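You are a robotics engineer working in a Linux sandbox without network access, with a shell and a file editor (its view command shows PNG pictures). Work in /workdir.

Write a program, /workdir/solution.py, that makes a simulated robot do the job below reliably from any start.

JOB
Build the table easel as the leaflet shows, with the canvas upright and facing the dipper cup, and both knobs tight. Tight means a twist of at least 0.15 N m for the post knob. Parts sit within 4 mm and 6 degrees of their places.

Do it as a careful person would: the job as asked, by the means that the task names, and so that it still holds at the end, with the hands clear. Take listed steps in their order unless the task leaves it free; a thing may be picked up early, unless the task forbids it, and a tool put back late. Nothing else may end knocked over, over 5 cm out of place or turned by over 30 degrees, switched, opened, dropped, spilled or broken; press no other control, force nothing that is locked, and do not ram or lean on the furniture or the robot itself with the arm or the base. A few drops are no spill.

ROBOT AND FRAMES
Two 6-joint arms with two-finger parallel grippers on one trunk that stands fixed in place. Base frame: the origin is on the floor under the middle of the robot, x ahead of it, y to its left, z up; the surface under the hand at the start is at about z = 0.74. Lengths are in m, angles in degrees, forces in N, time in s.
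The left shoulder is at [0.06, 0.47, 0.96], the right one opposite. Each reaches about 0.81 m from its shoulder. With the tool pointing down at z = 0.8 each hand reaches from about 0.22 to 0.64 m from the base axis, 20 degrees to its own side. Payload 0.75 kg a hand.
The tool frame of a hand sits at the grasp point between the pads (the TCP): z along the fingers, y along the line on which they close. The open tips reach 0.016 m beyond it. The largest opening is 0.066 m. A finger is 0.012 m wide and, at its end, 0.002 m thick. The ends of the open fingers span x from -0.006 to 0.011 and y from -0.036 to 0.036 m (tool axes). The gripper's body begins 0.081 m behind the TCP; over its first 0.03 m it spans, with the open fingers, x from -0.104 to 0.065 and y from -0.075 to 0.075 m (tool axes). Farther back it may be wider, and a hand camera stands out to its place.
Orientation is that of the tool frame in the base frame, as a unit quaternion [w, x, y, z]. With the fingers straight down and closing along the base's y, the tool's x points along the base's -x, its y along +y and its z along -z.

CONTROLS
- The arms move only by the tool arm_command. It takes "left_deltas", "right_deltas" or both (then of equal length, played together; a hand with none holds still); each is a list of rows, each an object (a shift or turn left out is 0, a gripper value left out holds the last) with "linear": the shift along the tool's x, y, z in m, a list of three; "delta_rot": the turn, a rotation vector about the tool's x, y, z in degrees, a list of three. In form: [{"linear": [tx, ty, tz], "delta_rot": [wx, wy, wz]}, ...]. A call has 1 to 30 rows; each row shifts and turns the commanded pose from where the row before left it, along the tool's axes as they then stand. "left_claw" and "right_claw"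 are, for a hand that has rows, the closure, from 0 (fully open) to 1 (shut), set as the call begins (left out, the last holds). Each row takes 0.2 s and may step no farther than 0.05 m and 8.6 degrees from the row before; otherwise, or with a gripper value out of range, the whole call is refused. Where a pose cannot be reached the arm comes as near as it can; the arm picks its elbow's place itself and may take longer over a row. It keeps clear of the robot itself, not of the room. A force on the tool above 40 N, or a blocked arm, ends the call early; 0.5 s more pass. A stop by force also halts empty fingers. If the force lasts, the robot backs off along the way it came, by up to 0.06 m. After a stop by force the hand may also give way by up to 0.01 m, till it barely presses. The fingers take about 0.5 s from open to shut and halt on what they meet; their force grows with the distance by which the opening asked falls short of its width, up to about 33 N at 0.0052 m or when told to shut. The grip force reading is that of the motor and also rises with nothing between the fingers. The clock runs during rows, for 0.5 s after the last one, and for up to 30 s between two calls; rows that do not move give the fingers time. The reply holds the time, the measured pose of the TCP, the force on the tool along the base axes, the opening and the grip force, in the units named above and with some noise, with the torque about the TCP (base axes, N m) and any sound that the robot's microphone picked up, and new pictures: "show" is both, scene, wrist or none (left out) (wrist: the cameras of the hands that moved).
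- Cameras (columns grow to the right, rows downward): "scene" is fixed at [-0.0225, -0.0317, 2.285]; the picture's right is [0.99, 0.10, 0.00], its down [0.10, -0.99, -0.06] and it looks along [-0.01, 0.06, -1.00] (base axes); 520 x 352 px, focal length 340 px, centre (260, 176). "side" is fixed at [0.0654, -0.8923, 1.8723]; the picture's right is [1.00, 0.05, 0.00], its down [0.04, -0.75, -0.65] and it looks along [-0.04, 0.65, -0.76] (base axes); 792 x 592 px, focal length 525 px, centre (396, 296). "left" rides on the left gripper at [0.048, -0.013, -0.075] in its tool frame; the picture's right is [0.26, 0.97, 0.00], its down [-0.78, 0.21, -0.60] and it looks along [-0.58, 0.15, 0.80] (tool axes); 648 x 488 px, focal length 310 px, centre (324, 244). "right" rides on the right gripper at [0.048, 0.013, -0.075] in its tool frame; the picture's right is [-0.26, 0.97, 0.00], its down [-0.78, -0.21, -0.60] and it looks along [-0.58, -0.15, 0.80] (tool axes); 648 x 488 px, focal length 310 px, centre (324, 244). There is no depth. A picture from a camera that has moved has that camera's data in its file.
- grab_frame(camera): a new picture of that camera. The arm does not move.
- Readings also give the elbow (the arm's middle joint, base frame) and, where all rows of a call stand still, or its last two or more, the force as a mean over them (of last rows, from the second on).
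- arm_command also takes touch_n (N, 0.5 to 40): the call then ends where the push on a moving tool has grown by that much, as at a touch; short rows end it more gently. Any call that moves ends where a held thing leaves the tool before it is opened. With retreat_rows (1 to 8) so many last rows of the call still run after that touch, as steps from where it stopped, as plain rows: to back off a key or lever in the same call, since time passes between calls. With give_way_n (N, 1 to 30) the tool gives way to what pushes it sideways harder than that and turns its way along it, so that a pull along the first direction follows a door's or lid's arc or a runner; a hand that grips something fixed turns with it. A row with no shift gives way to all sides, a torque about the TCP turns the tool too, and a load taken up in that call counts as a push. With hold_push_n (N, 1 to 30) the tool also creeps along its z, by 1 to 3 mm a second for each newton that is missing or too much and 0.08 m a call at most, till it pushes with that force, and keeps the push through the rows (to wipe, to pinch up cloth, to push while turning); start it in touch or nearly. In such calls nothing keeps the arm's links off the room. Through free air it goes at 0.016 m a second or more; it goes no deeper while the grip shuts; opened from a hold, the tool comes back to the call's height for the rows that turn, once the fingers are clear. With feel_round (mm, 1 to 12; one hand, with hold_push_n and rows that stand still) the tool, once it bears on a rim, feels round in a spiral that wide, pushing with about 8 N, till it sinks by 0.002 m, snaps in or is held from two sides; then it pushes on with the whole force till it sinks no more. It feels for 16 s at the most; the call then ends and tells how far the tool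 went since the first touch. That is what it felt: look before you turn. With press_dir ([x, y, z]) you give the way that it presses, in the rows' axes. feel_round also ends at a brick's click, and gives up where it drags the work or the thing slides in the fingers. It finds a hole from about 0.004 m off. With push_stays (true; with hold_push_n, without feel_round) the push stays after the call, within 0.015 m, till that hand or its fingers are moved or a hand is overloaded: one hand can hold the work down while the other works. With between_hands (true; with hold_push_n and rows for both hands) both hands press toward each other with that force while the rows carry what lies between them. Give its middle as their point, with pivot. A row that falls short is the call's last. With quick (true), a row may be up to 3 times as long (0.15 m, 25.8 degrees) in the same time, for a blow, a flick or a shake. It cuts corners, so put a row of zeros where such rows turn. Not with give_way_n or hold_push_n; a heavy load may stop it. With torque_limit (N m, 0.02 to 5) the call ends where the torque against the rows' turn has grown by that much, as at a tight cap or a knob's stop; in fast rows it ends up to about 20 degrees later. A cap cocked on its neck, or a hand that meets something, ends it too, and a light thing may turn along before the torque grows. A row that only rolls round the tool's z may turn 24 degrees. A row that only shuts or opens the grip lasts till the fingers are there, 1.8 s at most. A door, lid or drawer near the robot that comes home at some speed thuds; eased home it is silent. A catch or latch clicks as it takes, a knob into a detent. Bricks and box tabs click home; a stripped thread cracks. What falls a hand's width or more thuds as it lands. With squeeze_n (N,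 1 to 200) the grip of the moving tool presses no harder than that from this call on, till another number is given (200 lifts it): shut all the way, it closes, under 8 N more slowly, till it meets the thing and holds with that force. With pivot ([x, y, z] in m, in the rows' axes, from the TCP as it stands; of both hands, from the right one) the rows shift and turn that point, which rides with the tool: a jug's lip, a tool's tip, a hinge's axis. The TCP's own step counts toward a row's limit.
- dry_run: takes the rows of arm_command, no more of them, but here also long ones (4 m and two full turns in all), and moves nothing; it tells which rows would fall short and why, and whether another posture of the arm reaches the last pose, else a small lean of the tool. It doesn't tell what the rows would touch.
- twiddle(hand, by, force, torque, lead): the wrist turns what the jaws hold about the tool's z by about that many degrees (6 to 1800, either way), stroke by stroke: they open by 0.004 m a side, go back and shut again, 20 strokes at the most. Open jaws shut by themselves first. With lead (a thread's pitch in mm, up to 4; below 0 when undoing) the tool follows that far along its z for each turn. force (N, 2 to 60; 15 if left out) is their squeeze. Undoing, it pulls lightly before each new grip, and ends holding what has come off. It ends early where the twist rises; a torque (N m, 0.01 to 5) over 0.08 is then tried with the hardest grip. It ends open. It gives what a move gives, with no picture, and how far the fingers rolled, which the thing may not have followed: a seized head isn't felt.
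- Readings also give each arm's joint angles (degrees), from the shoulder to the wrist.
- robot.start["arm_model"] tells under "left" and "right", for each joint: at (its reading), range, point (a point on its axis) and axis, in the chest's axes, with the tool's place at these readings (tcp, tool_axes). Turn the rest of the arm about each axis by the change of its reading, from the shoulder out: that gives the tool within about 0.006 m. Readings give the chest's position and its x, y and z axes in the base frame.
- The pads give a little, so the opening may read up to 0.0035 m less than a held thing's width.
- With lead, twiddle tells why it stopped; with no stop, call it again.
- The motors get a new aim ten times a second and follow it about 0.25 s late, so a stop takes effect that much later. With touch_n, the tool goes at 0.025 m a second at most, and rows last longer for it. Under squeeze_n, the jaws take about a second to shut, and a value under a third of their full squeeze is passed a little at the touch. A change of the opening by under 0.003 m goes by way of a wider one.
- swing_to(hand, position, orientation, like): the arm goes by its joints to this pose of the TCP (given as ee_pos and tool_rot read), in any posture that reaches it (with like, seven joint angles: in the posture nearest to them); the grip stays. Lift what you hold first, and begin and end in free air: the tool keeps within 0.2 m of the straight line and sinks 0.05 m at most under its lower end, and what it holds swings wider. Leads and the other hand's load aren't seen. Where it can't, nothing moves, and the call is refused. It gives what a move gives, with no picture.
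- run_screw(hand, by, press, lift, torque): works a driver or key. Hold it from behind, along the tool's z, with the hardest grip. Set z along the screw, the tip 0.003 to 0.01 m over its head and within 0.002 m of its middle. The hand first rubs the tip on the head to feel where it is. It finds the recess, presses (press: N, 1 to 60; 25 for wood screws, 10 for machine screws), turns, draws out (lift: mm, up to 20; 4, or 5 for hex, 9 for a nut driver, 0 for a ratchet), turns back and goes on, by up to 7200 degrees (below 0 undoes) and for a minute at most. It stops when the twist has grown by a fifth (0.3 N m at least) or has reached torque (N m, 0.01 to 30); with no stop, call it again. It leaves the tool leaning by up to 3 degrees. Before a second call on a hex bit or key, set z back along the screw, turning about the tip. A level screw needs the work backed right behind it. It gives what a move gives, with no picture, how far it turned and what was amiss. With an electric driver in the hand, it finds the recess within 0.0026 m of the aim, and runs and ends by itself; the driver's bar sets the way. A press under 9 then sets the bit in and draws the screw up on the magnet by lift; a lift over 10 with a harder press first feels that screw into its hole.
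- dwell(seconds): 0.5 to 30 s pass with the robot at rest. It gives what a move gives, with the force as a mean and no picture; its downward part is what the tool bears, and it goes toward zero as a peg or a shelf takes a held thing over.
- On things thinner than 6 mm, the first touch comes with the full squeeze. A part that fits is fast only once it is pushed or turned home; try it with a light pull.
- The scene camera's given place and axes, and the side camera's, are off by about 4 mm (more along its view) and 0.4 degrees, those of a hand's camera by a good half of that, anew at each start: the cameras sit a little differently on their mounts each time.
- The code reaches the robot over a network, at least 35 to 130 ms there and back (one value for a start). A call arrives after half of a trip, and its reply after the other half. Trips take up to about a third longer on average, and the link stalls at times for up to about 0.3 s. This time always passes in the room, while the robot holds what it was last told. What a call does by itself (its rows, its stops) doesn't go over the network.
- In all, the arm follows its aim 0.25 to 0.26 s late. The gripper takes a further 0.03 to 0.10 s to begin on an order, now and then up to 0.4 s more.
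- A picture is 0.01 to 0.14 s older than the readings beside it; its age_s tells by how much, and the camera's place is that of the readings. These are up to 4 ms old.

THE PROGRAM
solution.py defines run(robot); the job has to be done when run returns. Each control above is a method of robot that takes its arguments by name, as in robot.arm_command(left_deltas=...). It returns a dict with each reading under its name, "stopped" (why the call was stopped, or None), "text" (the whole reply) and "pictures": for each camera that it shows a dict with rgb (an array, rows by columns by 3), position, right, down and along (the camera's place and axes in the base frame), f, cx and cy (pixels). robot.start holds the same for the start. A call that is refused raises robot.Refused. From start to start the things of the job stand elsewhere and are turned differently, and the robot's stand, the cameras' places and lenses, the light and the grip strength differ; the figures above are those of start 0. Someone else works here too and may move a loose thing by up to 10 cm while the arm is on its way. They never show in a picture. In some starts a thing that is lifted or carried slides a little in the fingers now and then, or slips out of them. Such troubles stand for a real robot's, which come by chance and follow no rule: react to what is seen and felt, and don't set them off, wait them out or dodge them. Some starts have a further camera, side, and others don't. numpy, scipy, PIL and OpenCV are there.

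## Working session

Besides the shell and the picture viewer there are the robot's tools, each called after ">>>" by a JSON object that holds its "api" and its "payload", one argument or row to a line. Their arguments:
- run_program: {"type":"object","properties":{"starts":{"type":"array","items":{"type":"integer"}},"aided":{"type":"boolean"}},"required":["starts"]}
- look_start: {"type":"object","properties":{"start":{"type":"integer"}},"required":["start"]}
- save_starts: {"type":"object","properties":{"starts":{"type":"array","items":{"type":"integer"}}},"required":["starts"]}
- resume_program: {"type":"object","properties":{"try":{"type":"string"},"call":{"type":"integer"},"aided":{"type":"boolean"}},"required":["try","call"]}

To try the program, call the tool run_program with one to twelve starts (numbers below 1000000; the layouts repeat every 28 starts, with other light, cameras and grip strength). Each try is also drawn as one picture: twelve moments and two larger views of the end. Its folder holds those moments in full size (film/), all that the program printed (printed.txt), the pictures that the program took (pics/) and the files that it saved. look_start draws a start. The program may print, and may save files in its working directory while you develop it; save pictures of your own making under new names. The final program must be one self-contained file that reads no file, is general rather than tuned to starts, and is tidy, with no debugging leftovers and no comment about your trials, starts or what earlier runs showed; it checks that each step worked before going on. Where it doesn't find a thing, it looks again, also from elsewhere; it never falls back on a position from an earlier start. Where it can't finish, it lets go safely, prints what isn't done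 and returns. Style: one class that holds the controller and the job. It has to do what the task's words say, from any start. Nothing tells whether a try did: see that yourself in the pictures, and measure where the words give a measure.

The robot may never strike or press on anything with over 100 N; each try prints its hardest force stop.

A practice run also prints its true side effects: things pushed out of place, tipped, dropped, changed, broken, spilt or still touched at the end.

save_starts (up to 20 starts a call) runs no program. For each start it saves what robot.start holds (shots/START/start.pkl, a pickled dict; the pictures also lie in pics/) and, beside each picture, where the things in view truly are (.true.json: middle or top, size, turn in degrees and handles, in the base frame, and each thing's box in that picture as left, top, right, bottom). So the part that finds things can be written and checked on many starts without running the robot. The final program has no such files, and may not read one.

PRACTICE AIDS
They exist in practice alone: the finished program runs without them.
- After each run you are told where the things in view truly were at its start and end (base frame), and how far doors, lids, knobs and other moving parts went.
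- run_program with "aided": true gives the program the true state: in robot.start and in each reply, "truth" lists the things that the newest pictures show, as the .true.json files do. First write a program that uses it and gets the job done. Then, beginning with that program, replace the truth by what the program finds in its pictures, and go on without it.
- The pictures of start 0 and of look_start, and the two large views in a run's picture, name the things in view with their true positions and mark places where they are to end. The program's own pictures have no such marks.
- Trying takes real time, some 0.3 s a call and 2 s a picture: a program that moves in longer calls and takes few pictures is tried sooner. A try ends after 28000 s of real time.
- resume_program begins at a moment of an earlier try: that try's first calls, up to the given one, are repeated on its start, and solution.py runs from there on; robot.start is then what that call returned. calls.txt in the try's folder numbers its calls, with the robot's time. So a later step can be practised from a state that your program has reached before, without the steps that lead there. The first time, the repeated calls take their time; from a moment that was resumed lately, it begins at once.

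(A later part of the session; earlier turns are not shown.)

```bash
cd /workdir; cat src/d_vision.py src/d_xsearch.py
```

```text
# ---------------------------------------------------------------- seeing

# How firmly a camera or a thing is held: the inverse of its play along and about its own axes.
STEADY, ADRIFT, UNKNOWN, ON_TABLE, ON_SITE, MOUNTED, BETWEEN_PADS = (
    np.diag(1 / np.array(play)) for play in (
        (.25, .25, .25, .07, .07, .07), (2, 2, 2, .4, .4, .4), (30, 30, 30, 8, 8, 8),
        (8, 8, .7, .2, .2, 8), (3, 3, 1.5, .4, .4, 1.5), (.4, .4, .5, .4, .4, 1.5),
        (2, .7, 2, .6, 2, .6)))
GRAZING = 0.12


def project(view, points):
    """Pixels of points given in the camera's frame."""
    return points[..., :2] / np.maximum(points[..., 2:], 5) * view.focal + view.centre


def finger_free(view, mount, opening):
    """The pixels that the hand's own fingers leave free."""
    covered = np.zeros(view.image.shape[:2], np.uint8)
    for piece, side in itertools.product(FINGER_OUTLINE, (-1, 1)):
        pixels = project(view, apply(inv(mount), (piece + (0, opening / 2, 0)) * (1, side, 1)))
        cv2.fillConvexPoly(covered, cv2.convexHull(pixels.round().astype(np.int32)), 1)
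    return cv2.dilate(covered, np.ones((13, 13), np.uint8)) == 0


def blocked(points, eye, things, balls):
    """Which points are hidden from the eye by the things or by the balls."""
    rays = points - eye

    def meeting(centres, radii):
        ahead = (centres - eye) @ unit(rays).T
        depth = np.clip(ahead, 0, norm(rays))
        return (norm(centres - eye) ** 2 - radii ** 2)[:, None] < depth * (2 * ahead - depth)

    hidden = meeting(balls[:, :3], balls[:, 3] + 2).any(0) if len(balls) else np.zeros(len(rays), bool)
    middles = np.array([thing.pose[:3] @ (*thing.shape.middle, 1) for thing in things])
    reaches = norm(np.array([thing.shape.size for thing in things])) / 2
    for thing, near in zip(things, meeting(middles, reaches)):
        if near.any():
            axes, boxes = thing.pose[:3, :3].T, thing.shape.solids
            start, way = axes @ (eye - thing.pose[:3, 3]), (axes @ rays[near].T)[:, None] + 1e-9
            a, b = ((corner - start).T[..., None] / way
                    for corner in (boxes[:, 0::2] + 0.03, boxes[:, 1::2] - 0.03))
            enter, leave = np.minimum(a, b).max(0), np.maximum(a, b).min(0)
            hidden[near] |= ((leave > np.maximum(enter, 0)) & (enter < 1)).any(0)
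    return hidden


def outline(view, thing, scene):
    """The thing's edge points that the view should show, with their pixels and normals there.
    Of a face that is seen at a grazing angle, only the silhouette counts."""
    model, relative = thing.shape, inv(view.pose) @ thing.pose
    sight = unit(inv(relative)[:3, 3] - model.points)
    aside, aspect = unit(np.cross(model.along, sight)), model.faces * sight
    silhouette = (aspect < 0).any(1)
    sharp = model.points + model.bulge[:, None] * aside
    outward = np.where(silhouette[:, None], aside * (aside * model.faces).sum(1)[:, None], model.faces)
    points = sharp + model.rounding[:, None] * (unit(outward) - model.faces)
    seen = apply(relative, points)
    pixels = project(view, seen)
    height, width = view.free.shape
    shown = ((seen[:, 2] > 20) & (pixels > 4).all(1) & (pixels < (width - 5, height - 5)).all(1)
             & ((model.facing * sight).sum(1) >= 0)
             & (silhouette | ~((aspect > 0) & (aspect < GRAZING)).any(1)))
    shown[shown] = view.free[tuple(pixels[shown].round().astype(int).T[::-1])]
    screens = [thing] + [other for other in scene if other is not thing]
    shown[shown] = ~blocked(apply(thing.pose, sharp[shown]), view.pose[:3, 3], screens, view.balls)
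    ahead = project(view, apply(relative, points + model.along)) - pixels
    shown &= norm(ahead) > 0.1
    return Record(points=points[shown], along=model.along[shown], pixels=pixels[shown],
                  weight=(model.weight * np.minimum(norm(ahead), 1))[shown],
                  normals=unit(ahead[shown, ::-1] * (-1, 1)))


def seek_edges(view, pixels, normals, reach):
    """Offsets along the normals to the best edge within reach, and the edges' contrast."""
    steps = np.arange(-reach - 1, reach + 1.01, 0.5)
    colours = 0
    for aside in (-1.5, 0, 1.5):
        spots = (pixels + aside * normals[:, ::-1] * (1, -1))[:, None]
        spots = (spots + steps[:, None] * normals[:, None]).astype(np.float32)
        colours = colours + 1.0 * cv2.remap(view.image, spots, None, cv2.INTER_LINEAR,
                                            borderMode=cv2.BORDER_REPLICATE)
    slope = norm(colours[:, 2:] - colours[:, :-2]) / 1.73 / (colours.mean((1, 2))[:, None] + 75)
    before, here, after, steps = slope[:, :-2], slope[:, 1:-1], slope[:, 2:], steps[2:-2]
    merit = ((here >= before) & (here > after)) * np.minimum(here, 0.15 + 0.1 * here)
    best = np.arange(len(pixels)), (merit * np.exp(-0.8 * (steps / reach) ** 2)).argmax(1)
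    curve = np.minimum(before[best] - 2 * here[best] + after[best], -1e-6)
    return steps[best[1]] + 0.25 * np.clip((before[best] - after[best]) / curve, -1, 1), merit[best]


def edge_maps(image, free, spread):
    """Edge strength in per cent, for each of twelve directions of the edge's normal."""
    light = np.log(image.astype(np.float32) + 25)
    gx, gy = (cv2.Sobel(light, cv2.CV_32F, *order) / 8 for order in ((1, 0), (0, 1)))
    xx, xy, yy = (np.einsum("ijk,ijk->ij", a, b) for a, b in ((gx, gx), (gx, gy), (gy, gy)))
    strength = np.minimum(1000 * np.sqrt(xx + yy), 100) * free
    direction, brush = np.arctan2(2 * xy, xx - yy), np.ones((spread, spread), np.uint8)
    maps = (strength * np.clip(4 * np.cos(direction - k * np.pi / 6) - 2.6, 0, 1) for k in range(12))
    return np.array([cv2.GaussianBlur(cv2.dilate(m.astype(np.uint8), brush), (0, 0), 1) for m in maps])


def direction_bin(along):
    return np.round(np.arctan2(along[..., 0], -along[..., 1]) * 12 / np.pi).astype(int) % 12


def hunt(views, things, frame, motions, scene):
    """Of these small motions in the given frame, the one that lays the things best on the
    pictures' edges."""
    moves = frame @ twist(motions) @ inv(frame)
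    merit = -0.05 * norm(motions)
    for view, thing in itertools.product(views, things):
        seen = outline(view, thing, scene)
        if view.maps is None:
            view.maps = edge_maps(view.image, view.free, 3)
        stride = len(seen.points) // 150 + 1
        points, along, weight = seen.points[::stride], seen.along[::stride], seen.weight[::stride]
        for some in batches(len(moves), 500):
            relative = inv(view.pose) @ moves[some] @ thing.pose
            pixels = project(view, apply(relative, points))
            ways = direction_bin(project(view, apply(relative, points + along)) - pixels)
            at = np.clip(pixels.round().astype(int), 0, np.array(view.free.shape[::-1]) - 1)
            merit[some] += view.maps[ways, at[..., 1], at[..., 0]] @ weight * stride / 100
    return moves[merit.argmax()]


def carried_over(pose):
    """The matrix that turns a small motion of a frame into that of another frame at this pose."""
    back = pose[:3, :3].T
    lever = np.radians(back @ np.cross(pose[:3, 3], np.eye(3)))
    return np.block([[back, lever], [0 * back, back]])


def fit(views, loose, scene, reaches=(5, 4, 3, 2, 2), view_holds=None):
    """Lays the things' edges on the pictures. `loose` pairs each thing with how firmly it is held:
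    to its seat if the foot comes first, else to its present pose.
    Sets each thing's `support`, the share of its edges that were found, and
    `doubt`, the covariance of its pose."""
    items = [thing for thing, _ in loose] + list(views)
    firm = block_diag(*(hold for _, hold in loose), *(view_holds or [STEADY] * len(views)))
    seated = [i for i, (thing, _) in enumerate(loose)
              if thing.seat is not None and items[0].kind == "foot"]
    expected = np.array([item.pose for item in items])
    for reach in reaches:
        marks = []
        for i, j in itertools.product(range(len(loose)), range(len(loose), len(items))):
            seen = outline(items[j], items[i], scene)
            if len(seen.points):
                offsets, contrast = seek_edges(items[j], seen.pixels, seen.normals, reach)
                seen.pixels += offsets[:, None] * seen.normals
                seen.clear = np.clip(contrast / 0.07, 0, 1) ** 2
                marks.append((i, j, seen))
        for _ in range(3):
            ties = np.eye(len(firm))
            for i in seated:
                expected[i] = items[0].pose @ items[i].seat
                ties[6 * i:6 * i + 6, :6] = -carried_over(items[i].seat)
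            strain = untwist(inv(expected) @ np.array([item.pose for item in items])).ravel()
            ties = firm @ ties
            normal, pull = ties.T @ ties, -ties.T @ firm @ strain
            for i, j, seen in marks:
                view, relative = items[j], inv(items[j].pose) @ items[i].pose
                points = apply(relative, seen.points)
                seen.error = ((seen.pixels - project(view, points)) * seen.normals).sum(1)
                slant = (seen.normals * points[:, :2]).sum(1) / points[:, 2]
                push = np.c_[seen.normals, -slant] * view.focal / points[:, 2:]
                local = push @ relative[:3, :3]
                rates = np.c_[local, np.radians(np.cross(seen.points, local)),
                              -push, -np.radians(np.cross(points, push))]
                weight = seen.weight * seen.clear / (1 + (seen.error / (0.3 * reach)) ** 2)
                at = np.r_[6 * i:6 * i + 6, 6 * j:6 * j + 6]
                normal[np.ix_(at, at)] += rates.T @ (rates * weight[:, None])
                pull[at] += rates.T @ (weight * seen.error)
            for item, step in zip(items, np.linalg.solve(normal, pull).reshape(-1, 6)):
                item.pose = item.pose @ twist(step)
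    doubt = inv(normal)
    for i, (thing, _) in enumerate(loose):
        own = [seen for k, _, seen in marks if k == i]
        thing.shown = sum(seen.weight.sum() for seen in own)
        found = sum(seen.weight @ (seen.clear * (abs(seen.error) < 1.2)) for seen in own)
        thing.support = found / (thing.shown + 2)
        thing.doubt = doubt[6 * i:6 * i + 6, 6 * i:6 * i + 6]


# ---------------------------------------------------------------- searching the table

CELL = 2.0
CELLS = np.stack(np.meshgrid(np.arange(150, 830, CELL), np.arange(-620, 620, CELL), indexing="ij"), -1)
UPRIGHT = 12


def edge_mosaic(views, level):
    """How well the views agree on an edge at each cell of a level plane: a map for each of twelve
    level directions and one for upright edges."""
    spots = np.dstack([CELLS, np.full(CELLS.shape[:2], TABLE + level)]).astype(np.float32)
    total = np.zeros((13,) + spots.shape[:2], np.float32)
    count = np.full(spots.shape[:2], 0.15, np.float32)
    for view in views:
        pixels = project(view, apply(inv(view.pose).astype(np.float32), spots)).astype(np.float32)
        free = cv2.erode(cv2.remap(view.free.astype(np.uint8), pixels, None, cv2.INTER_NEAREST),
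                         np.ones((3, 3), np.uint8))
        rays = spots - view.pose[:3, 3].astype(np.float32)
        weight = free * np.clip((650 - norm(rays)) / 250, 0, 1)
        x, y, width, height = cv2.boundingRect((weight > 0).astype(np.uint8))
        if width and height:
            part = np.s_[..., y:y + height, x:x + width]
            rays = rays[part[1:]]
            plan = cv2.remap(view.image, pixels[part[1:]], None, cv2.INTER_LINEAR)
            maps = edge_maps(plan, 1, 2).astype(np.int8)
            maps -= np.roll(maps, 6, axis=0) // 2
            radial = np.take_along_axis(maps, direction_bin(rays[None, ..., 1::-1]), 0)
            for layer, added in zip(total[part], [*maps, *radial]):
                layer += added * weight[part]
            count[part] += weight[part]
    return np.array([np.round(layer / count).astype(np.int8) for layer in total])


def mosaics(views):
    return functools.cache(functools.partial(edge_mosaic, views))


def template(model, lying):
    """Points of a model that show from above when it lies this way, with directions and weights."""
    thing = Record(shape=model, pose=lying)
    points, along = apply(lying, model.points), model.along @ lying[:3, :3].T
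    shown = np.mean([~blocked(points, np.array([x, y, 900]), [thing], [])
                     for x, y in grid((-250, 250), (-250, 250))], axis=0)
    level = (abs(along[:, 2]) < 0.1) & (shown > 0.6) & ~model.facing.any(1) & (model.bulge == 0)
    upright = (abs(along[:, 2]) > 0.99) & (points[:, 2] > 40) & (model.bulge == 0)
    weight = np.sqrt(model.weight) * (level + 0.5 * upright)
    picks = np.searchsorted(np.cumsum(weight), np.linspace(0, weight.sum(), 82)[1:-1])
    return points[picks], along[picks]


def likely_poses(mosaic, model, lying, count):
    """The poses at which a model that lies this way fits the table's edge mosaics best."""
    points, along = template(model, lying)
    reach = norm(points[:, :2]).max()
    period = model.period if lying[2, 2] > 0.9 else 360
    yaws = np.arange(0, period, min(15, np.degrees(4 / reach)))
    border = int(reach / CELL) + 1
    rows, columns = CELLS.shape[:2]
    levels = [6 * round(z / 6) if z < 40 else 24 * round(z / 24) for z in points[:, 2]]
    best, best_yaw = np.zeros((2, rows, columns), np.float32)
    for yaw in yaws:
        offsets = border - np.round(apply(turn(Z, yaw), points) / CELL).astype(int)
        ways = direction_bin(apply(turn(Z, yaw), along)[:, 1::-1])
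        ways[abs(along[:, 2]) > 0.9] = UPRIGHT
        merit = np.zeros((rows + 2 * border, columns + 2 * border), np.int16)
        for z, way, (i, j, _) in zip(levels, ways, offsets):
            merit[i:i + rows, j:j + columns] += mosaic(z)[way]
        merit = merit[border:-border, border:-border] / np.float32(100 * len(points))
        best_yaw[merit > best] = yaw
        best = np.maximum(best, merit)
    apart = 9 + 2 * int(reach / 25)
    peaks = np.argwhere((best == cv2.dilate(best, np.ones((apart, apart), np.uint8))) & (best > 0))
    peaks = peaks[np.argsort(-best[tuple(peaks.T)])[:count]]
    return [(best[i, j], on_table(*CELLS[i, j], best_yaw[i, j]) @ lying) for i, j in peaks]


def resting(pose):
    """How firmly the table holds a thing at this pose."""
    return ON_TABLE @ block_diag(pose[:3, :3], pose[:3, :3])


def best_views(views, thing, scene, count=6):
    return sorted(views, key=lambda view: -outline(view, thing, scene).weight.sum())[:count]


def colour_of(views, thing, points, scene):
    """The colour at these points of a thing, in proportion to the middling colour of each picture."""
    points, colours = apply(thing.pose, points), []
    for view in views:
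        pixels = project(view, apply(inv(view.pose), points)).round().astype(int)
        shown = ((pixels >= 0) & (pixels < view.free.shape[::-1])).all(1)
        shown &= ~blocked(points, view.pose[:3, 3], scene + [thing], view.balls)
        at = tuple(pixels[shown].T[::-1])
        colours.append(view.image[at][view.free[at]] / np.median(view.image[view.free][::17], axis=0))
    return np.vstack(colours)
```

```bash
cd /workdir; cat src/e_control.py
```

```text
# ---------------------------------------------------------------- the easel

SITE = (340, 0, -90)
LIFT = 45.0
TIGHT, FIRM = 0.23, 0.19
STROKE, FREE_THREAD = 300, 5 * 360
KIT = ("holder", "canvas", "ledge", "rail", "clamp", "collar", "collar", "cup", "leaflet",
       "knob", "knob")
LOOSE = ("collar", "ledge", "clamp", "rail", "knob", "cup")
SOCKET_FLOOR, COLLAR_TOP = 10.0, BLOCK_TOP + 26
WOOD_TOP, STUD_TOP = SOCKET_FLOOR + WOOD_LENGTH, SOCKET_FLOOR + POST_LENGTH
GROOVE_FLOOR, RECESS_FLOOR = COLLAR_TOP + 11.5, 12.0


def new_step(kind, x, y, z, mouth, peak, home=-1.5):
    """A part's seat on the foot, and three heights over it: where the part enters its fit, where it
    passes over all that is in the way, and how far down the hand takes it."""
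    return Record(kind=kind, seat=shift(x, y, z), entry=mouth - z, rise=peak + 15 - z, home=home,
                  part=None, prepared=kind not in LOOSE)


def leaflet_steps():
    return [
        *(new_step("post", x, POST_LINE, SOCKET_FLOOR, BLOCK_TOP, 48) for x in POSTS_AT[::-1]),
        *(new_step("collar", x, POST_LINE, BLOCK_TOP, WOOD_TOP, STUD_TOP) for x in POSTS_AT),
        new_step("ledge", 0, POST_LINE - 10, COLLAR_TOP, WOOD_TOP, STUD_TOP),
        new_step("canvas", 0, POST_LINE, GROOVE_FLOOR, COLLAR_TOP + 16, STUD_TOP),
        new_step("clamp", 0, POST_LINE, GROOVE_FLOOR + 86, WOOD_TOP, STUD_TOP),
        new_step("rail", 0, POST_LINE, WOOD_TOP, STUD_TOP, STUD_TOP + 5),
        *(new_step("knob", x, POST_LINE, WOOD_TOP + 12, STUD_TOP, STUD_TOP + 5, 4.5) for x in POSTS_AT),
        new_step("cup", 0, RECESS_AT, RECESS_FLOOR, PLATE, 40)]


def make_grips(points, yaws, tilts, best_tilt, width, leans=0, skews=0, shortfalls=0):
    """Tool poses in a thing's frame, for points given as (x, y, z, cost). A tilt above 0 lowers the
    side with the hand's camera. For awkward places the hand may also lean across the thing, stand
    askew or stop short; `pulled` is how the thing would move if it came into line with the jaws."""
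    index, yaw, tilt, lean, skew, short = grid(range(len(points)), yaws, tilts, leans, skews,
                                               shortfalls).T
    x, y, z, cost = np.array(points, float)[index.astype(int)].T
    pulled = (shift(x, y - 0.33 * lean, z + np.radians(abs(lean)) * width / 2)
              @ turn(Z, skew) @ turn(X, lean) @ shift(-x, -y, -z))
    tool = shift(x, y, z) @ turn(Z, yaw) @ turn(Y, 180 - tilt) @ inv(shift(*PAD[:2], PAD[2] + short))
    awkward = lean.any() or short.any()
    return Record(tool=pulled @ tool, pulled=pulled, width=width, opening=width + 14 + 2 * awkward,
                  margin=0.2 if awkward else 1.5,
                  cost=cost + 0.4 * abs(tilt - best_tilt) + 2 * (abs(lean) + short) + abs(skew))


def along_bar(cost):
    return [(x, 0, 13.5, cost * abs(x)) for x in span(88, 44)]


TWO_WAYS, FOUR_WAYS, ALL_WAYS = (0, 180), range(0, 360, 90), range(0, 360, 15)
GRIPS = {
    "foot": make_grips([(x, POST_LINE + y, 34, abs(y) / 3) for y in (0, -12, 12) for x in POSTS_AT],
                       (90, 270), span(40, 10), 0, 36),
    "post": make_grips([(0, 0, 60, 0), (0, 0, 75, 2)], FOUR_WAYS, range(45, 86, 5), 55, 14),
    "collar": make_grips([(0, 0, 15, 0)], FOUR_WAYS, range(-60, 71, 2), 50, 26),
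    "ledge": make_grips([(x, 0, 13.5, abs(x) / 2) for x in (0, 5, -5)], TWO_WAYS, span(50, 2), 18, 48),
    "canvas": make_grips([(0, 0, 78, 0)], TWO_WAYS, span(50, 5), 15, 16),
    "clamp": make_grips([(0, 0, 13.5, 0)], TWO_WAYS, span(50, 5), 15, 28),
    "rail": make_grips([(0, 0, 13.5, 0)], TWO_WAYS, span(50, 5), 15, 24),
    "knob": make_grips([(0, 0, 15, 0)], ALL_WAYS, span(50, 10), 0, 26),
    "cup": make_grips([(0, 0, 22, 0)], ALL_WAYS, span(50, 10), 0, 38),
}
# Good enough to move a part to a better spot on the table, not to mount it.
AWKWARD_GRIPS = {
    "collar": make_grips([(0, 0, 14, 0)], FOUR_WAYS, (-45, -30, 30, 40, 46, 50, 54, 58), 50, 26,
                         skews=span(24, 8), shortfalls=(0, 6, 11, 15)),
    "ledge": make_grips(along_bar(0.4), TWO_WAYS, span(50, 10), 0, 48, span(8, 4), span(10, 10)),
    "clamp": make_grips(along_bar(0.3), TWO_WAYS, span(50, 10), 0, 28, span(14, 7), span(10, 10)),
    "rail": make_grips(along_bar(0.3), TWO_WAYS, span(50, 10), 0, 24, span(16, 4), span(10, 10)),
    "knob": make_grips([(0, 0, 15, 0)], ALL_WAYS, (-50, -45, 45, 50, 55), 0, 26, shortfalls=(3, 6)),
    "cup": make_grips([(0, 0, 20, 0)], ALL_WAYS, (-50, -45, 45, 50, 55, 60), 0, 38, shortfalls=(3, 6)),
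}
SCREWING = make_grips([(-PAD[0], 0, 14, 0)], 0, 0, 0, 26)
SCREWING.tool, SCREWING.cost = turn(Z, ALL_WAYS) @ SCREWING.tool, np.zeros(len(ALL_WAYS))

# Expected size of each arm's errors: joint zeros, camera mount, place of the shoulder.
TUNE_SPREAD = np.array([1.5, 1.5, 1.5, 3, 3, 2, 1.5, 1.5, 1.5, .2, .2, .2, 4, 4, 4, .7, .7, .7])


def new_thing(kind, pose):
    return Record(kind=kind, shape=SHAPES[kind], pose=pose, seat=None, support=0.0, merit=0.0)


def tuned_base(hand, tune):
    return shift(*SHOULDER[hand]) @ twist(tune[12:]) @ inv(shift(*SHOULDER[hand]))


def tuned_tool(hand, tune, joints):
    return tuned_base(hand, tune) @ tool_pose(hand, joints + tune[:6])


def tuned_mount(hand, tune):
    return CAMERA[hand] @ twist(tune[6:12])


def way_out(tool, rise):
    """Where the empty hand comes from and goes back to: along its fingers if it leans far."""
    return np.where(tool[..., 2:3, 2:3] > -0.75, tool @ shift(0, 0, -60), shift(0, 0, rise) @ tool)


def cheapest(moves):
    return min(filter(None, moves), key=lambda move: move.cost, default=None)


def without(things, *unwanted):
    return [thing for thing in things if all(thing is not other for other in unwanted)]


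# ---------------------------------------------------------------- controller and job

class EaselBuilder:
    def __init__(self, robot):
        self.robot = robot
        self.arms = {hand: Record(hand=hand, tune=np.zeros(18), bias=0, load=None, shut=False)
                     for hand in HANDS}
        self.things = []
        self.foot = self.site = None
        self.steps = leaflet_steps()
        self.sightings = []
        self.random = np.random.default_rng(0)
        self.read(robot.start)
        for arm in self.arms.values():
            arm.aim = arm.target = arm.joints
            arm.way = np.zeros(6)

    # ------------------------------------------------------------ state of the arms

    def read(self, reply):
        for hand, arm in self.arms.items():
            w, x, y, z = reply[hand + "_tool_rot"]
            tool = shift(*np.multiply(reply[hand + "_ee_pos"], 1000))
            tool[:3, :3] = Rotation.from_quat([x, y, z, w]).as_matrix()
            rounded = np.delete(reply[hand + "_joint angles"], 2)
            exact = joint_angles(hand, tool, np.copysign(1, rounded[4]))
            arm.joints = exact if abs(exact - rounded).max() < 1.5 else rounded
            arm.opening = reply[hand + "_gripper_width"] * 1000
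            if arm.load:
                arm.load.pose = self.tool(arm) @ arm.hold
        return reply

    def other(self, arm):
        return self.arms[HANDS[arm.hand == "left"]]

    def tool(self, arm, joints=None):
        return tuned_tool(arm.hand, arm.tune, arm.joints if joints is None else joints)

    def solve(self, arm, tool, bend=None):
        bend = np.sign(arm.joints[4]) if bend is None else bend
        tool = inv(tuned_base(arm.hand, arm.tune)) @ tool
        return joint_angles(arm.hand, tool, bend) - arm.tune[:6]

    def body(self, arm, joints=None, opening=None):
        """Balls that fill the hand and the arm."""
        joints = arm.joints if joints is None else joints
        base = tuned_base(arm.hand, arm.tune)
        upper, fore, tool = (base @ link for link in links(arm.hand, joints + arm.tune[:6]))
        return np.concatenate([
            moved_balls(tool, hand_balls(arm.hand, arm.opening if opening is None else opening)),
            moved_balls(fore, grid(range(0, 300, 40), 0, 0, 40)),
            moved_balls(upper, grid(0, 0, range(100, 301, 50), 45))], -2)

    def clearance(self, arm, joints, opening=None, scene=None, partner=None):
        """The least gap round the arm and its load, for each row of joint angles."""
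        opening = arm.opening if opening is None else opening
        things = without(scene or self.things, arm.load) + [TABLE_TOP, PLATFORM]
        partner = self.body(self.other(arm)) if partner is None else partner
        rows, least = joints.reshape(-1, 6), np.empty(joints.shape[:-1])
        for some in batches(len(rows), 400):
            balls = self.body(arm, rows[some], opening)
            if arm.load:
                load = moved_balls(self.tool(arm, rows[some]) @ arm.hold, arm.load.shape.balls)
                balls = np.concatenate([balls, load], -2)
            least.flat[some] = np.min([gaps(balls, things), stand_gap(arm.hand, rows[some], opening),
                                       gaps_between(balls[:, ::2], partner[::2]) - 20], axis=0)
        return least

    # ------------------------------------------------------------ moving

    def way_is_free(self, arm, stops, margin):
        if slack(np.array(stops[1:])).min() < 0 or (arm.load and np.ptp(np.sign(stops)[:, 4])):
            return False
        for fineness in (0.1, 1):
            for a, b in zip(stops, stops[1:]):
                count = int(abs(b - a) @ (.7, .7, .6, .3, .3, .15) * fineness) + 3
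                if self.clearance(arm, np.linspace(a, b, count)).min() < margin:
                    return False
        return True

    def routes(self, arm, goal):
        """Free ways to the goal, each as the joint angles to pass through."""
        ends = np.array([arm.joints, goal])
        room = self.clearance(arm, ends).min()
        margin = min(15, 0.8 * room, room) - 0.5
        if self.way_is_free(arm, ends, margin):
            yield [goal]
        for attempt in range(600):
            noise = self.random.normal(0, 1, (2, 6)) * (1, .6, 1, 1, 1, 1) - (0, 1.5, 0, 0, 0, 0)
            stops = np.clip(ends + noise * (2 + attempt / 20), LOWEST, HIGHEST)
            if self.way_is_free(arm, [arm.joints, *stops, goal], margin):
                yield [*stops, goal]

    def swing(self, arm, goal):
        """Takes the arm through free air to the given joint angles."""
        for _ in range(5):
            if abs(arm.joints - goal).max() < 1.5:
                return
            stops = next(self.routes(arm, goal), None)
            if stops is None:
                break
            try:
                for stop in stops:
                    legs = int(abs((stop - arm.joints) / (35, 25, 35, 70, 60, 100)).max()) + 1
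                    for joints in np.linspace(arm.joints, stop, legs + 1)[1:]:
                        if abs(joints[4]) > 12:
                            self.swing_leg(arm, joints)
            except self.robot.Refused:
                continue
        raise RuntimeError(f"the {arm.hand} arm found no free way")

    def park(self):
        for arm in self.arms.values():
            self.swing(arm, PARKED)

    def swing_leg(self, arm, joints):
        way = np.tanh((joints - arm.joints) / 0.3)
        aim = joints - lag(arm.hand, joints, way)
        tool = tool_pose(arm.hand, aim)
        x, y, z, w = Rotation.from_matrix(tool[:3, :3]).as_quat().tolist()
        reply = self.robot.swing_to(hand=arm.hand, position=(tool[:3, 3] / 1000).tolist(),
                                    orientation=[w, x, y, z], like=np.insert(aim, 2, 0).tolist())
        arm.aim, arm.target, arm.way, arm.bias = aim, joints, way, 0
        self.take_note(arm, reply)

    def steer(self, arm, aims, **options):
        """Sends the arm's aim through the given joint angles, one row for each."""
        tools = tool_pose(arm.hand, np.vstack([arm.aim, aims]))
        rows = [{"linear": (step[:3] / 1000).tolist(), "delta_rot": step[3:].tolist()}
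                for step in untwist(inv(tools[:-1]) @ tools[1:])]
        for i in range(0, len(rows), 30):
            part = {arm.hand + "_deltas": rows[i:i + 30]}
            arm.aim = aims[i:i + 30][-1]
            reply = self.take_note(arm, self.robot.arm_command(**part, **options))
            if reply["stopped"]:
                break
        return reply

    def take_note(self, arm, reply):
        """Takes in the reply to a move. Raises LookupError if the load has left the fingers."""
        self.read(reply)
        if reply["stopped"]:
            arm.aim, arm.target = arm.joints - lag(arm.hand, arm.joints, 0) - arm.bias, arm.joints
        if arm.load and arm.opening < GRIPS[arm.load.kind].width - 6:
            lost, arm.load = arm.load, None
            raise LookupError(f"the {lost.kind} slipped out of the fingers", lost)
        return reply

    def follow(self, arm, path, **options):
        """Takes the joints along a path, aiming off to allow for their sag and friction."""
        aims = []
        for joints in path:
            arm.way, arm.target = np.clip(arm.way + (joints - arm.target) / 0.06, -1, 1), joints
            aims.append(joints - lag(arm.hand, joints, arm.way) - arm.bias)
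        return self.steer(arm, np.array(aims), **options)

    def line(self, arm, start, goal, pace):
        """Joint angles along a straight line of the tool, `pace` millimetres apart."""
        motion = untwist(inv(start) @ goal)
        count = int(max(norm(motion[:3]) / pace, norm(motion[3:]) / (0.4 * pace))) + 1
        path = self.solve(arm, start @ twist(np.linspace(0, 1, count + 1)[1:, None] * motion))
        if np.isnan(path).any():
            raise RuntimeError(f"the {arm.hand} arm cannot reach that far")
        return path

    def glide(self, arm, goal, pace=10.0):
        self.follow(arm, self.line(arm, self.tool(arm, arm.target), goal, pace))

    def settle(self, arm, goal, points=((0, 0, 0),), tolerance=0.7):
        """Brings points of the tool exactly to their places for the goal. Each try backs off a
        little and comes down again, so that friction acts alike, and allows for the last miss."""
        target = self.solve(arm, goal)
        above = self.solve(arm, shift(0, 0, 5) @ goal) - target
        if np.isnan(above).any():
            raise RuntimeError(f"the {arm.hand} arm cannot reach that far")
        back = target + above + np.where(above < 0, -0.15, 0.15)
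        for gain in (1, .7, .5, .5):
            self.follow(arm, [back, *np.linspace(back, target, 10)])
            miss = apply(self.tool(arm), np.array(points)) - apply(goal, np.array(points))
            if norm(miss * (1, 1, 0.5)).max() < tolerance:
                break
            arm.bias = np.clip(arm.bias + gain * (arm.joints - target), -1, 1)

    def rub(self, arm, goal, points, radius):
        """Eases off and takes points of the tool twice round their places for the goal."""
        drift = (apply(self.tool(arm), points) - apply(goal, points)).mean(0)
        angles = np.linspace(0, 4 * np.pi, 28)
        swell = np.sqrt(np.clip(np.sin(angles / 4), 0, 1))
        motions = shift(radius * swell * np.cos(angles) - swell * drift[X] / 2,
                        radius * swell * np.sin(angles) - swell * drift[Y] / 2, 2 * swell)
        self.follow(arm, self.solve(arm, motions @ goal))

    def roll(self, arm, degrees, pace=23.0, **options):
        """Turns the hand about its own axis, clockwise as seen along the fingers."""
        change = np.array([0, 0, 0, 0, 0, SIDE[arm.hand] * degrees])
        steps = np.linspace(0, 1, int(abs(degrees) / pace) + 2)[1:, None]
        arm.target = arm.target + change
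        return self.steer(arm, arm.aim + steps * change, **options)

    def set_jaws(self, arm, opening, squeeze=200):
        arm.shut = opening == 0
        claw = {arm.hand + "_claw": float(np.clip(1 - opening / FULL_OPENING, 0, 1))}
        self.steer(arm, np.array([arm.aim] * 5), squeeze_n=squeeze, **claw)

    # ------------------------------------------------------------ looking

    def look(self, *arms):
        """New views from the cameras of these arms."""
        rows = {arm.hand + "_deltas": [{}] for arm in arms}
        reply = self.read(self.robot.arm_command(**rows, show="wrist"))
        return [self.make_view(arm, reply["pictures"][arm.hand]) for arm in arms]

    def make_view(self, arm, picture):
        mount = tuned_mount(arm.hand, arm.tune)
        view = Record(hand=arm.hand, joints=arm.joints, pose=self.tool(arm) @ mount, maps=None,
                      focal=picture["f"], centre=np.array([picture["cx"], picture["cy"]]) - 0.5,
                      image=cv2.GaussianBlur(picture["rgb"].astype(np.uint8), (0, 0), 0.7),
                      balls=self.body(self.other(arm)))
        view.free = finger_free(view, mount, arm.opening)
        return view

    def viewpoints(self, arm, target, distances, slopes):
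        """Joint angles that show the target in the half of the picture that the fingers leave
        free, with the place of the camera for each."""
        bearing, slope, roll, distance = grid(range(0, 360, 15), slopes, range(0, 360, 15),
                                              distances).T
        cameras = (shift(*target) @ turn(Z, bearing) @ turn(Y, 90 + slope) @ turn(Z, roll)
                   @ shift(0, 0, -distance) @ turn(X, -15))
        tools = cameras @ inv(tuned_mount(arm.hand, arm.tune))
        joints = np.vstack([self.solve(arm, tools, bend) for bend in (1, -1)])
        usable = (slack(joints) > 6) & (joints[:, 2] > 35)
        return joints[usable], np.vstack([cameras[:, :3, 3]] * 2)[usable]

    def go_and_see(self, arm, points, distances, slopes, across=(0, 0, 0), partner=None):
        """Brings the camera to a near place with a free line of sight to the points, if possible
        one that crosses the given direction."""
        middle = points.mean(0)
        joints, eyes = self.viewpoints(arm, middle, distances, slopes)
        cost = (abs(joints - arm.joints) @ (.2, .2, .2, .1, .1, .05) + 0.2 * norm(eyes - middle)
                + 80 * abs(unit((eyes - middle) * (1, 1, 0)) @ across))
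        partner = self.body(self.other(arm)) if partner is None else partner
        best = np.inf, None
        for i in np.argsort(cost)[:1500]:
            if cost[i] < best[0]:
                price = cost[i] + 150 * blocked(points, eyes[i], self.things, partner).mean()
                if price < best[0] and self.clearance(arm, joints[i], partner=partner) > 25:
                    best = price, joints[i]
        if best[1] is not None:
            self.swing(arm, best[1])
        return best[1] is not None

    def note_sighting(self, view, foot, place):
        """Keeps where a view shows the foot that stands at this place, as a measure of the arm's
        errors. Sightings that share a place are of the same pose."""
        if foot.support > 0.55 and foot.shown > 30:
            self.sightings.append(Record(hand=view.hand, joints=view.joints, place=place,
                                         seen=inv(view.pose) @ foot.pose,
                                         trust=np.linalg.cholesky(inv(foot.doubt)).T))

    def learn_from_easel(self, views):
        before = self.foot.pose
        place = on_table(*before[:2, 3], heading(before))
        for view in views:
            loose = [(self.foot, UNKNOWN)] + [(part, MOUNTED * 2) for part in self.mounted()]
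            self.set_easel(before)
            fit([view], loose, self.things, (3, 2, 2))
            self.note_sighting(view, self.foot, place)
        self.set_easel(place)
        if self.sightings[-1].place is place:
            self.calibrate()

    def calibrate(self):
        """Finds the errors of both arms from all sightings of the foot."""
        feet = np.array([s.place for s in self.sightings])
        groups, member = np.unique(feet[:, 0, 3], return_inverse=True)
        unseen = inv(np.array([s.seen for s in self.sightings]))
        joints, trust, hands = (np.array([getattr(s, key) for s in self.sightings])
                                for key in ("joints", "trust", "hand"))

        def misfit(values):
            x, y, yaw = values[36:].reshape(-1, 3)[member].T
            cameras = np.empty_like(feet)
            for hand, tune in zip(HANDS, values[:36].reshape(2, 18)):
                own = hands == hand
                cameras[own] = tuned_tool(hand, tune, joints[own]) @ tuned_mount(hand, tune)
            errors = untwist(unseen @ inv(cameras) @ feet @ shift(x, y, 0) @ turn(Z, yaw))
            errors = (trust @ errors[..., None])[..., 0]
            errors /= (1 + norm(errors)[:, None] ** 2 / 16) ** 0.3
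            return np.r_[errors.ravel(), values[:36] / np.tile(TUNE_SPREAD, 2), values[36:] / 50]

        start = np.r_[np.ravel([arm.tune for arm in self.arms.values()]), np.zeros(3 * len(groups))]
        result = least_squares(misfit, start, method="lm", ftol=1e-4)
        for arm, tune in zip(self.arms.values(), result.x[:36].reshape(2, 18)):
            arm.tune = tune
        x, y, yaw = result.x[36:].reshape(-1, 3)[member[-1]]
        self.set_easel(feet[-1] @ shift(x, y, 0) @ turn(Z, yaw))
        return norm(result.fun[:6 * len(feet)].reshape(-1, 6))
```

```bash
cd /workdir; cat src/f_afind.py src/f_plan.py
```

```text
    # ------------------------------------------------------------ finding the things

    def look_down_at(self, arm, spots, distance=380):
        """Views of spots on the table from high above."""
        views = []
        for x, y in spots:
            if self.go_and_see(arm, np.array([(x, y, TABLE)]), (distance,), (65, 77, 89)):
                views += self.look(arm)
        return views

    def overview(self, arm):
        side = -SIDE[arm.hand]
        views = self.look_down_at(arm, ((290, 350 * side), (560, 370 * side),
                                        (600, 100 * side), (300, 70 * side)))
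        self.swing(arm, PARKED)
        return views

    def sight_foot(self, arm):
        """Looks about until this arm's camera, still uncorrected, shows the foot well."""
        spots = [(400, 50), (520, -50), (400, -150), (450, 200), (330, -30), (580, 100)]
        for spot in ([self.foot.pose[:2, 3]] if self.foot else []) + spots:
            for view in self.look_down_at(arm, [spot]):
                for _, pose in likely_poses(mosaics([view]), SHAPES["foot"], np.eye(4), 2):
                    foot = new_thing("foot", pose)
                    fit([view], [(foot, UNKNOWN)], [], (8, 6, 4, 3, 2, 2))
                    if foot.support > 0.7 and foot.shown > 100:
                        self.foot = self.foot or new_thing("foot", pose)
                        self.note_sighting(view, foot, self.foot.pose)
                        return self.swing(arm, PARKED)
        raise RuntimeError("the easel's foot was not found")

    def circle_foot(self, arm):
        """Sights the foot from seven postures that differ as much as they can."""
        joints, _ = self.viewpoints(arm, self.foot.pose[:3, 3], (340, 380), (50, 60, 70, 80, 89))
        joints = self.random.permutation(joints)[:1500]
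        joints = joints[self.clearance(arm, joints) > 20]
        postures, views = [joints[norm(joints - arm.joints).argmin()]], []
        while len(postures) < 7:
            apart = norm((joints[:, None] - np.array(postures)) * (1, 1, 1, .6, .8, .4)).min(1)
            postures.append(joints[apart.argmax()])
        while postures:
            self.swing(arm, postures.pop(norm(np.array(postures) - arm.joints).argmin()))
            views += self.look(arm)
            view, foot = views[-1], new_thing("foot", self.foot.pose)
            turns = grid(0, 0, 0, span(6, .5), span(6, .5), span(6, 2))
            foot.pose = hunt([view], [foot], view.pose, turns, []) @ foot.pose
            fit([view], [(foot, UNKNOWN)], [], (8, 6, 4, 3, 2, 2))
            self.note_sighting(view, foot, self.sightings[0].place)
        return views

    def survey(self):
        """Learns the arms' errors from views of the foot, then finds everything on the table."""
        self.things, self.foot, self.sightings, views = [UNSEEN], None, [], []
        self.park()
        for arm in self.arms.values():
            self.sight_foot(arm)
        self.calibrate()
        for arm in self.arms.values():
            views += self.circle_foot(arm) + self.overview(arm)
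        misfits = self.calibrate()
        if len(misfits) < 10 or np.median(misfits) > 3:
            return False
        for view in views:
            tune = self.arms[view.hand].tune
            view.pose = tuned_tool(view.hand, tune, view.joints) @ tuned_mount(view.hand, tune)
        self.things, mosaic = [self.foot], mosaics(views)
        for kind in KIT:
            self.add(self.find(kind, views, mosaic), views)
        ys = np.hstack([apply(thing.pose, thing.shape.points)[:, 1] for thing in self.things
                        if thing.kind != "leaflet"])
        self.things.append(obstacle((170, 1000, max(450, ys.max() + 50), 900, 0, 830),
                                    (170, 1000, -900, min(-450, ys.min() - 50), 0, 830)))
        return True

    def find(self, kind, views, mosaic):
        """The best match for a thing of this kind where no known thing stands."""
        lying, matches = shift(0, 0, 6 * (kind == "canvas")), []
        for merit, pose in likely_poses(mosaic, SHAPES[kind], lying, 300):
            if gap_to(new_thing(kind, pose), self.things + [PLATFORM]) < -3:
                continue
            if kind == "leaflet":
                slides = grid(span(100, 3), 0, 0, 0, 0, 0)
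                leaflet = new_thing(kind, pose)
                nearest = best_views(views, leaflet, self.things, 4)
                pose = hunt(nearest, [leaflet], pose, slides, self.things) @ pose
            for flip in TWO_WAYS[:1 + (kind == "ledge")]:
                thing = new_thing(kind, pose @ turn(Z, flip))
                fit(best_views(views, thing, self.things), [(thing, resting(pose))], self.things,
                    (5, 4, 3, 2))
                thing.merit = merit * thing.support ** 2 / (1 + (pose[1, 3] / 560) ** 8)
                matches.append(thing)
            if len(matches) >= 8:
                break
        return max(matches, key=lambda thing: thing.merit)

    def add(self, thing, views):
        """Takes a thing into the scene, with what belongs to it."""
        if thing.kind == "canvas":
            painted = []
            for side in (-1, 1):
                colours = colour_of(views, thing, grid(span(50, 5), 8.5 * side, range(25, 85, 5)),
                                    self.things) + 0.01
                painted.append((np.log(colours[:, 2] / colours[:, 0]) > 0.3).sum() / (len(colours) + 20))
            thing.pose = thing.pose @ turn(Z, 180 * np.argmax(painted))
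            self.things.append(new_thing("rest", thing.pose @ shift(0, 0, -6)))
        self.things.append(thing)
        if thing.kind == "foot":
            self.foot = thing
            self.set_easel(thing.pose)
            self.things += self.mounted()
        if thing.kind == "holder":
            posts = [new_thing("post", thing.pose @ shift(x, 0, 6)) for x in (-35, 35)]
            for post in posts:
                fit(best_views(views, post, self.things), [(post, ON_TABLE)], self.things, (4, 3, 2))
            self.things += sorted(posts, key=lambda post: post.support)[len(self.mounted("post")):]

    def belongings(self, thing):
        """What stands on a thing or under it, and so moves with it."""
        kinds = {"post": ("holder", "post"), "canvas": ("rest",)}.get(thing.kind, ())
        others = [other for other in self.things if other.kind in kinds and other.seat is None]
        return self.mounted() if thing is self.foot else others

    def locate(self, thing, views):
        """Finds a thing near its supposed place on the table. Raises LookupError if it is gone."""
        yaws = {15: 0, 90: span(24, 3)}.get(thing.shape.period, span(10, 1))
        before = thing.pose
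        thing.pose = hunt(views, [thing], before, grid(span(9, 1), span(9, 1), 0, 0, 0, yaws),
                          self.things) @ before
        fit(views, [(thing, ON_TABLE)], self.things, (4, 3, 2, 2))
        if thing.support < 0.4:
            thing.pose = before
            raise LookupError(f"the {thing.kind} is not where it was", thing)

    def seek(self, lost):
        """Looks for a thing that has moved: round its last place, then all over the table."""
        x, y = lost.pose[:2, 3]
        group = [lost, *self.belongings(lost)]
        top = TABLE + 30 + max(thing.shape.size[Z] for thing in group)
        guard = obstacle((x - 200, x + 200, y - 200, y + 200, 0, top))
        self.withdraw()
        self.things = without(self.things, *group)
        near, views = self.arms[HANDS[int(y < 0)]], []
        for wide in (False, True):
            self.things.append(guard)
            self.park()
            if wide:
                views += sum(map(self.overview, self.arms.values()), [])
            else:
                views += self.look_down_at(near, grid((x - 40, x + 40), (y - 40, y + 40)), 320)
            self.things.pop()
            found = self.find("holder" if lost.kind == "post" else lost.kind, views, mosaics(views))
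            if found.merit > (0.15 if wide else 0.3):
                return self.add(found, views)
        raise RuntimeError(f"the {lost.kind} was not found again")

    # ------------------------------------------------------------ choosing grips

    def rate(self, arm, thing, pose, rise, grips, scene, wanted=True):
        """The cost of each wanted grip, with the wrist bent either way, for taking or leaving the
        thing at this pose by a vertical stroke of `rise`. Infinite where it cannot be done."""
        cost = np.full((2, len(grips.tool)), np.inf)
        up, index = np.nonzero(np.broadcast_to(wanted, cost.shape))
        heights = np.linspace(0, rise, int(rise / 30) + 2)
        stroke = (shift(0, 0, heights) @ pose)[:, None] @ grips.tool[index]
        away = way_out(stroke[0], rise)
        joints = self.solve(arm, np.concatenate([stroke, [(stroke[0] + away) / 2, away]]), 1 - 2 * up)
        room = slack(joints).min(0)
        usable = (room > grips.margin) & (np.ptp(joints, axis=0).max(-1) < 90)
        if usable.any():
            joints, resting = joints[:, usable], self.body(self.other(arm), PARKED)
            gap = self.clearance(arm, joints, grips.opening, without(scene, thing), resting)
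            hand = moved_balls(self.tool(arm, joints[0]), hand_balls(arm.hand, grips.opening))
            fingers, palm = (gaps(balls, [Record(shape=thing.shape, pose=pose)])
                             for balls in np.split(hand, [2 * len(FINGER_BALLS)], axis=1))
            tight = np.min([gap.min(0), gap[-1] - 8, 2 * fingers - 2, palm - 3], axis=0)
            cost[up[usable], index[usable]] = (
                np.where(tight > grips.margin, 0, np.inf) + 3 * np.maximum(8 - tight, 0)
                + np.maximum(14 - room[usable], 0) + 10 * np.maximum(3 - np.minimum(tight, room[usable]), 0)
                + 0.4 * np.maximum(55 - joints[..., 2].min(0), 0))
        return cost

    def options(self, thing, poses, rise, grips, scene, wanted=True):
        """For each arm and each of the poses that it can serve, the costs of the grips there."""
        options = [Record(arm=arm, pose=pose, grips=grips,
                          costs=self.rate(arm, thing, pose, rise, grips, scene, wanted) + grips.cost)
                   for arm in self.arms.values() for pose in poses]
        return [option for option in options if np.isfinite(option.costs).any()]

    def seat_options(self, step, part, scene):
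        turns = range(0, 360, max(90, part.shape.period))
        grips = SCREWING if step.kind == "knob" else GRIPS[step.kind]
        return self.options(part, self.site @ step.seat @ turn(Z, turns), step.rise, grips, scene)

    def best_move(self, thing, options, pose, scene, few=False):
        """The best of the options, or of a few of the better ones, that also lets the hand take or
        leave the thing at this pose."""
        best = None
        for arm in self.arms.values():
            own = [option for option in options if option.arm is arm]
            if not own:
                continue
            grips, costs = own[0].grips, np.array([option.costs for option in own])
            promise = costs.min(0) + self.random.uniform(0, 30, costs.shape[1:])
            wanted = promise < (np.sort(promise, axis=None)[24] if few else np.inf)
            costs += self.rate(arm, thing, pose, LIFT, grips, scene, wanted)
            k, up, i = np.unravel_index(costs.argmin(), costs.shape)
            if costs[k, up, i] < (best.cost if best else np.inf):
                best = Record(arm=arm, thing=thing, goal=own[k].pose, cost=costs[k, up, i],
                              bend=1 - 2 * up, grip=grips.tool[i], opening=grips.opening, final=True)
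        return best

    def taking_options(self, part):
        """The ways to take a part from where it lies: awkward ones only if there is no good one."""
        options = self.options(part, [part.pose], LIFT, GRIPS[part.kind], self.things)
        if any(option.costs.min() < 45 for option in options):
            return options
        grips = AWKWARD_GRIPS[part.kind]
        room = gap_to(part, without(self.things, part) + [PLATFORM], part.pose @ grips.pulled)
        wanted = room > min(4, room.max() - 2)
        return self.options(part, [part.pose], LIFT, grips, self.things, wanted) or options

    def scene_at(self, step):
        """The things as they will stand when this step begins."""
        earlier = list(itertools.takewhile(lambda other: other is not step, self.steps))
        gone = {"foot"} | {other.kind for other in earlier}
        return ([thing for thing in self.things if thing.kind not in gone]
                + [new_thing("foot", self.site)]
                + [new_thing(other.kind, self.site @ other.seat) for other in earlier])

    def candidates(self, step):
        """The parts that are left for a step, first the one that lies on the side of its seat."""
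        parts = [thing for thing in self.things if thing.kind == step.kind and thing.seat is None]
        return sorted(parts, key=lambda part: part.pose[1, 3] * step.seat[0, 3])

    def free_spots(self, part, taboo):
        """Poses on the table with room round the part, the handier ones mostly first."""
        x, y, yaw = grid(range(250, 610, 25), span(450, 25), range(0, 360, 30)).T
        effort = norm(np.c_[x, y] - (part.pose[:2, 3] + self.site[:2, 3]) / 2)
        order = np.argsort(effort + self.random.uniform(0, 250, len(x)))
        others = without(self.things, part) + [PLATFORM, *taboo]
        for some in np.array_split(order, 50):
            poses = on_table(x[some], y[some], yaw[some])
            yield from poses[gap_to(part, others, poses) > 22]

    def move_aside(self, part, step, taboo=()):
        """A move to a free spot on the table: one from which the part can go straight to the seat of
        this step, or else one that is halfway there."""
        taking, future, moves = self.taking_options(part), self.scene_at(step), []
        onward = self.seat_options(step, part, future)
        for spot in itertools.islice(self.free_spots(part, taboo), 600 if taking else 0):
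            move = self.best_move(part, taking, spot, self.things, few=True)
            if move:
                later = self.best_move(part, onward, spot, future, few=True)
                move.goal, move.final, move.halfway = spot, False, not later
                move.cost += later.cost if later else 200 + norm(spot[:2, 3] - self.site[:2, 3]) / 2
                moves.append(move)
                if sum(not other.halfway for other in moves) == 10:
                    break
        return cheapest(moves)

    def straight_move(self, step, parts, scene):
        onward = self.seat_options(step, parts[0], scene)
        return cheapest(self.best_move(part, onward, part.pose, scene) for part in parts)

    def plan(self, step):
        """The next move for a step: to the seat if that can be done, else to a better spot."""
        parts = self.candidates(step)
        if step.kind not in LOOSE:
            return self.straight_move(step, parts, self.things)
        moves = itertools.chain((self.straight_move(step, [part], self.things) for part in parts),
                                (self.move_aside(part, step) for part in parts))
        return next(filter(None, moves), None)

    # ------------------------------------------------------------ planning the foot's place

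    def loose_parts(self):
        return [thing for thing in self.things if thing.kind in LOOSE and thing.seat is None]

    def foot_path(self, site):
        """Poses that take the foot to the site clear of what must stay and past few loose parts,
        and the cost of that."""
        loose = self.loose_parts()
        fixed = without(self.things, self.foot, *loose) + [PLATFORM]
        start, end = self.foot.pose[:2, 3], site[:2, 3]
        short = wrap(heading(site) - heading(self.foot.pose))
        margin = min(12, gap_to(self.foot, fixed) - 1)
        progress, best = np.linspace(0, 1, 25), (None, np.inf)
        for sweep, detour, turning in itertools.product(
                {short, short - np.copysign(360 * (abs(short) > 120), short)},
                grid(span(40, 40), span(40, 40)), ((0, 1), (0, .5), (.5, 1), (.4, .6))):
            places = (start + progress[:, None] * (end - start)
                      + (1 - abs(2 * progress[:, None] - 1)) * detour)
            yaws = heading(self.foot.pose) + np.interp(progress, turning, (0, sweep))
            path = on_table(*places.T, yaws)
            cost = 0.3 * norm(detour) + 0.1 * abs(sweep) - 5 * np.ptp(turning)
            if cost < best[1]:
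                room = gap_to(self.foot, fixed, path).min()
                if room > margin:
                    cost += 2 * max(20 - room, 0) + 25 * len(self.swept(path, loose))
                    best = min(best, (path, cost), key=second)
        return best

    def swept(self, path, parts):
        foot = new_thing("foot", np.eye(4))
        return [part for part in parts if gap_to(part, [foot], inv(path) @ part.pose).min() < 14]

    def choose_site(self):
        """A place for the easel that both hands reach, and that the posts and the canvas can be
        brought to in one go."""
        fixed = without(self.things, self.foot, *self.loose_parts())
        offsets = grid(span(40, 20), span(60, 20), span(15, 15))
        sites = on_table(*(offsets + SITE).T)
        room = gap_to(self.foot, fixed, sites)
        cost = norm(offsets) + 3 * np.maximum(35 - room, 0)
        for self.site in sites[np.argsort(cost)[:40]]:
            if all(self.straight_move(step, self.candidates(step), self.scene_at(step))
                   for step in self.steps if step.kind not in LOOSE):
                if self.foot_path(self.site)[0] is not None:
                    return
        raise RuntimeError("there is no place to build the easel")

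    def plan_clearing(self, step, path):
        """A move that takes the part for a step out of the foot's way, or to a spot from which it can
        go straight to its seat. None if there is no need or no way yet."""
        part = self.candidates(step)[0]
        swept = self.swept(path, [part])
        if not swept and self.straight_move(step, [part], self.scene_at(step)):
            return None
        move = self.move_aside(part, step, [new_thing("foot", pose) for pose in path[::-3]])
        return move if move and (swept or not move.halfway) else None

    def plan_drag(self, path):
        """The grip that takes the foot farthest along its path, with the part that it covers."""
        grips, moves = GRIPS["foot"], []
        for arm in self.arms.values():
            costs, joints = grips.cost, None
            for count, pose in enumerate(path, 1):
                before, joints = joints, np.array([self.solve(arm, pose @ grips.tool, bend)
                                                   for bend in (1, -1)])
                going = np.isfinite(costs) & (count == 1 or abs(joints - before).max(-1) < 40)
                costs = np.maximum(costs, grips.cost + self.rate(
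                    arm, self.foot, pose, LIFT, grips, self.things, going))
                if np.isinf(costs).all():
                    break
                up, i = np.unravel_index(costs.argmin(), costs.shape)
                moves.append(Record(arm=arm, thing=self.foot, path=path[:count], bend=1 - 2 * up,
                                    cost=costs[up, i] - 5 * count - 30 * (count == len(path)),
                                    grip=grips.tool[i], opening=grips.opening, final=True))
        return cheapest(move for move in moves if len(move.path) > 2)
```

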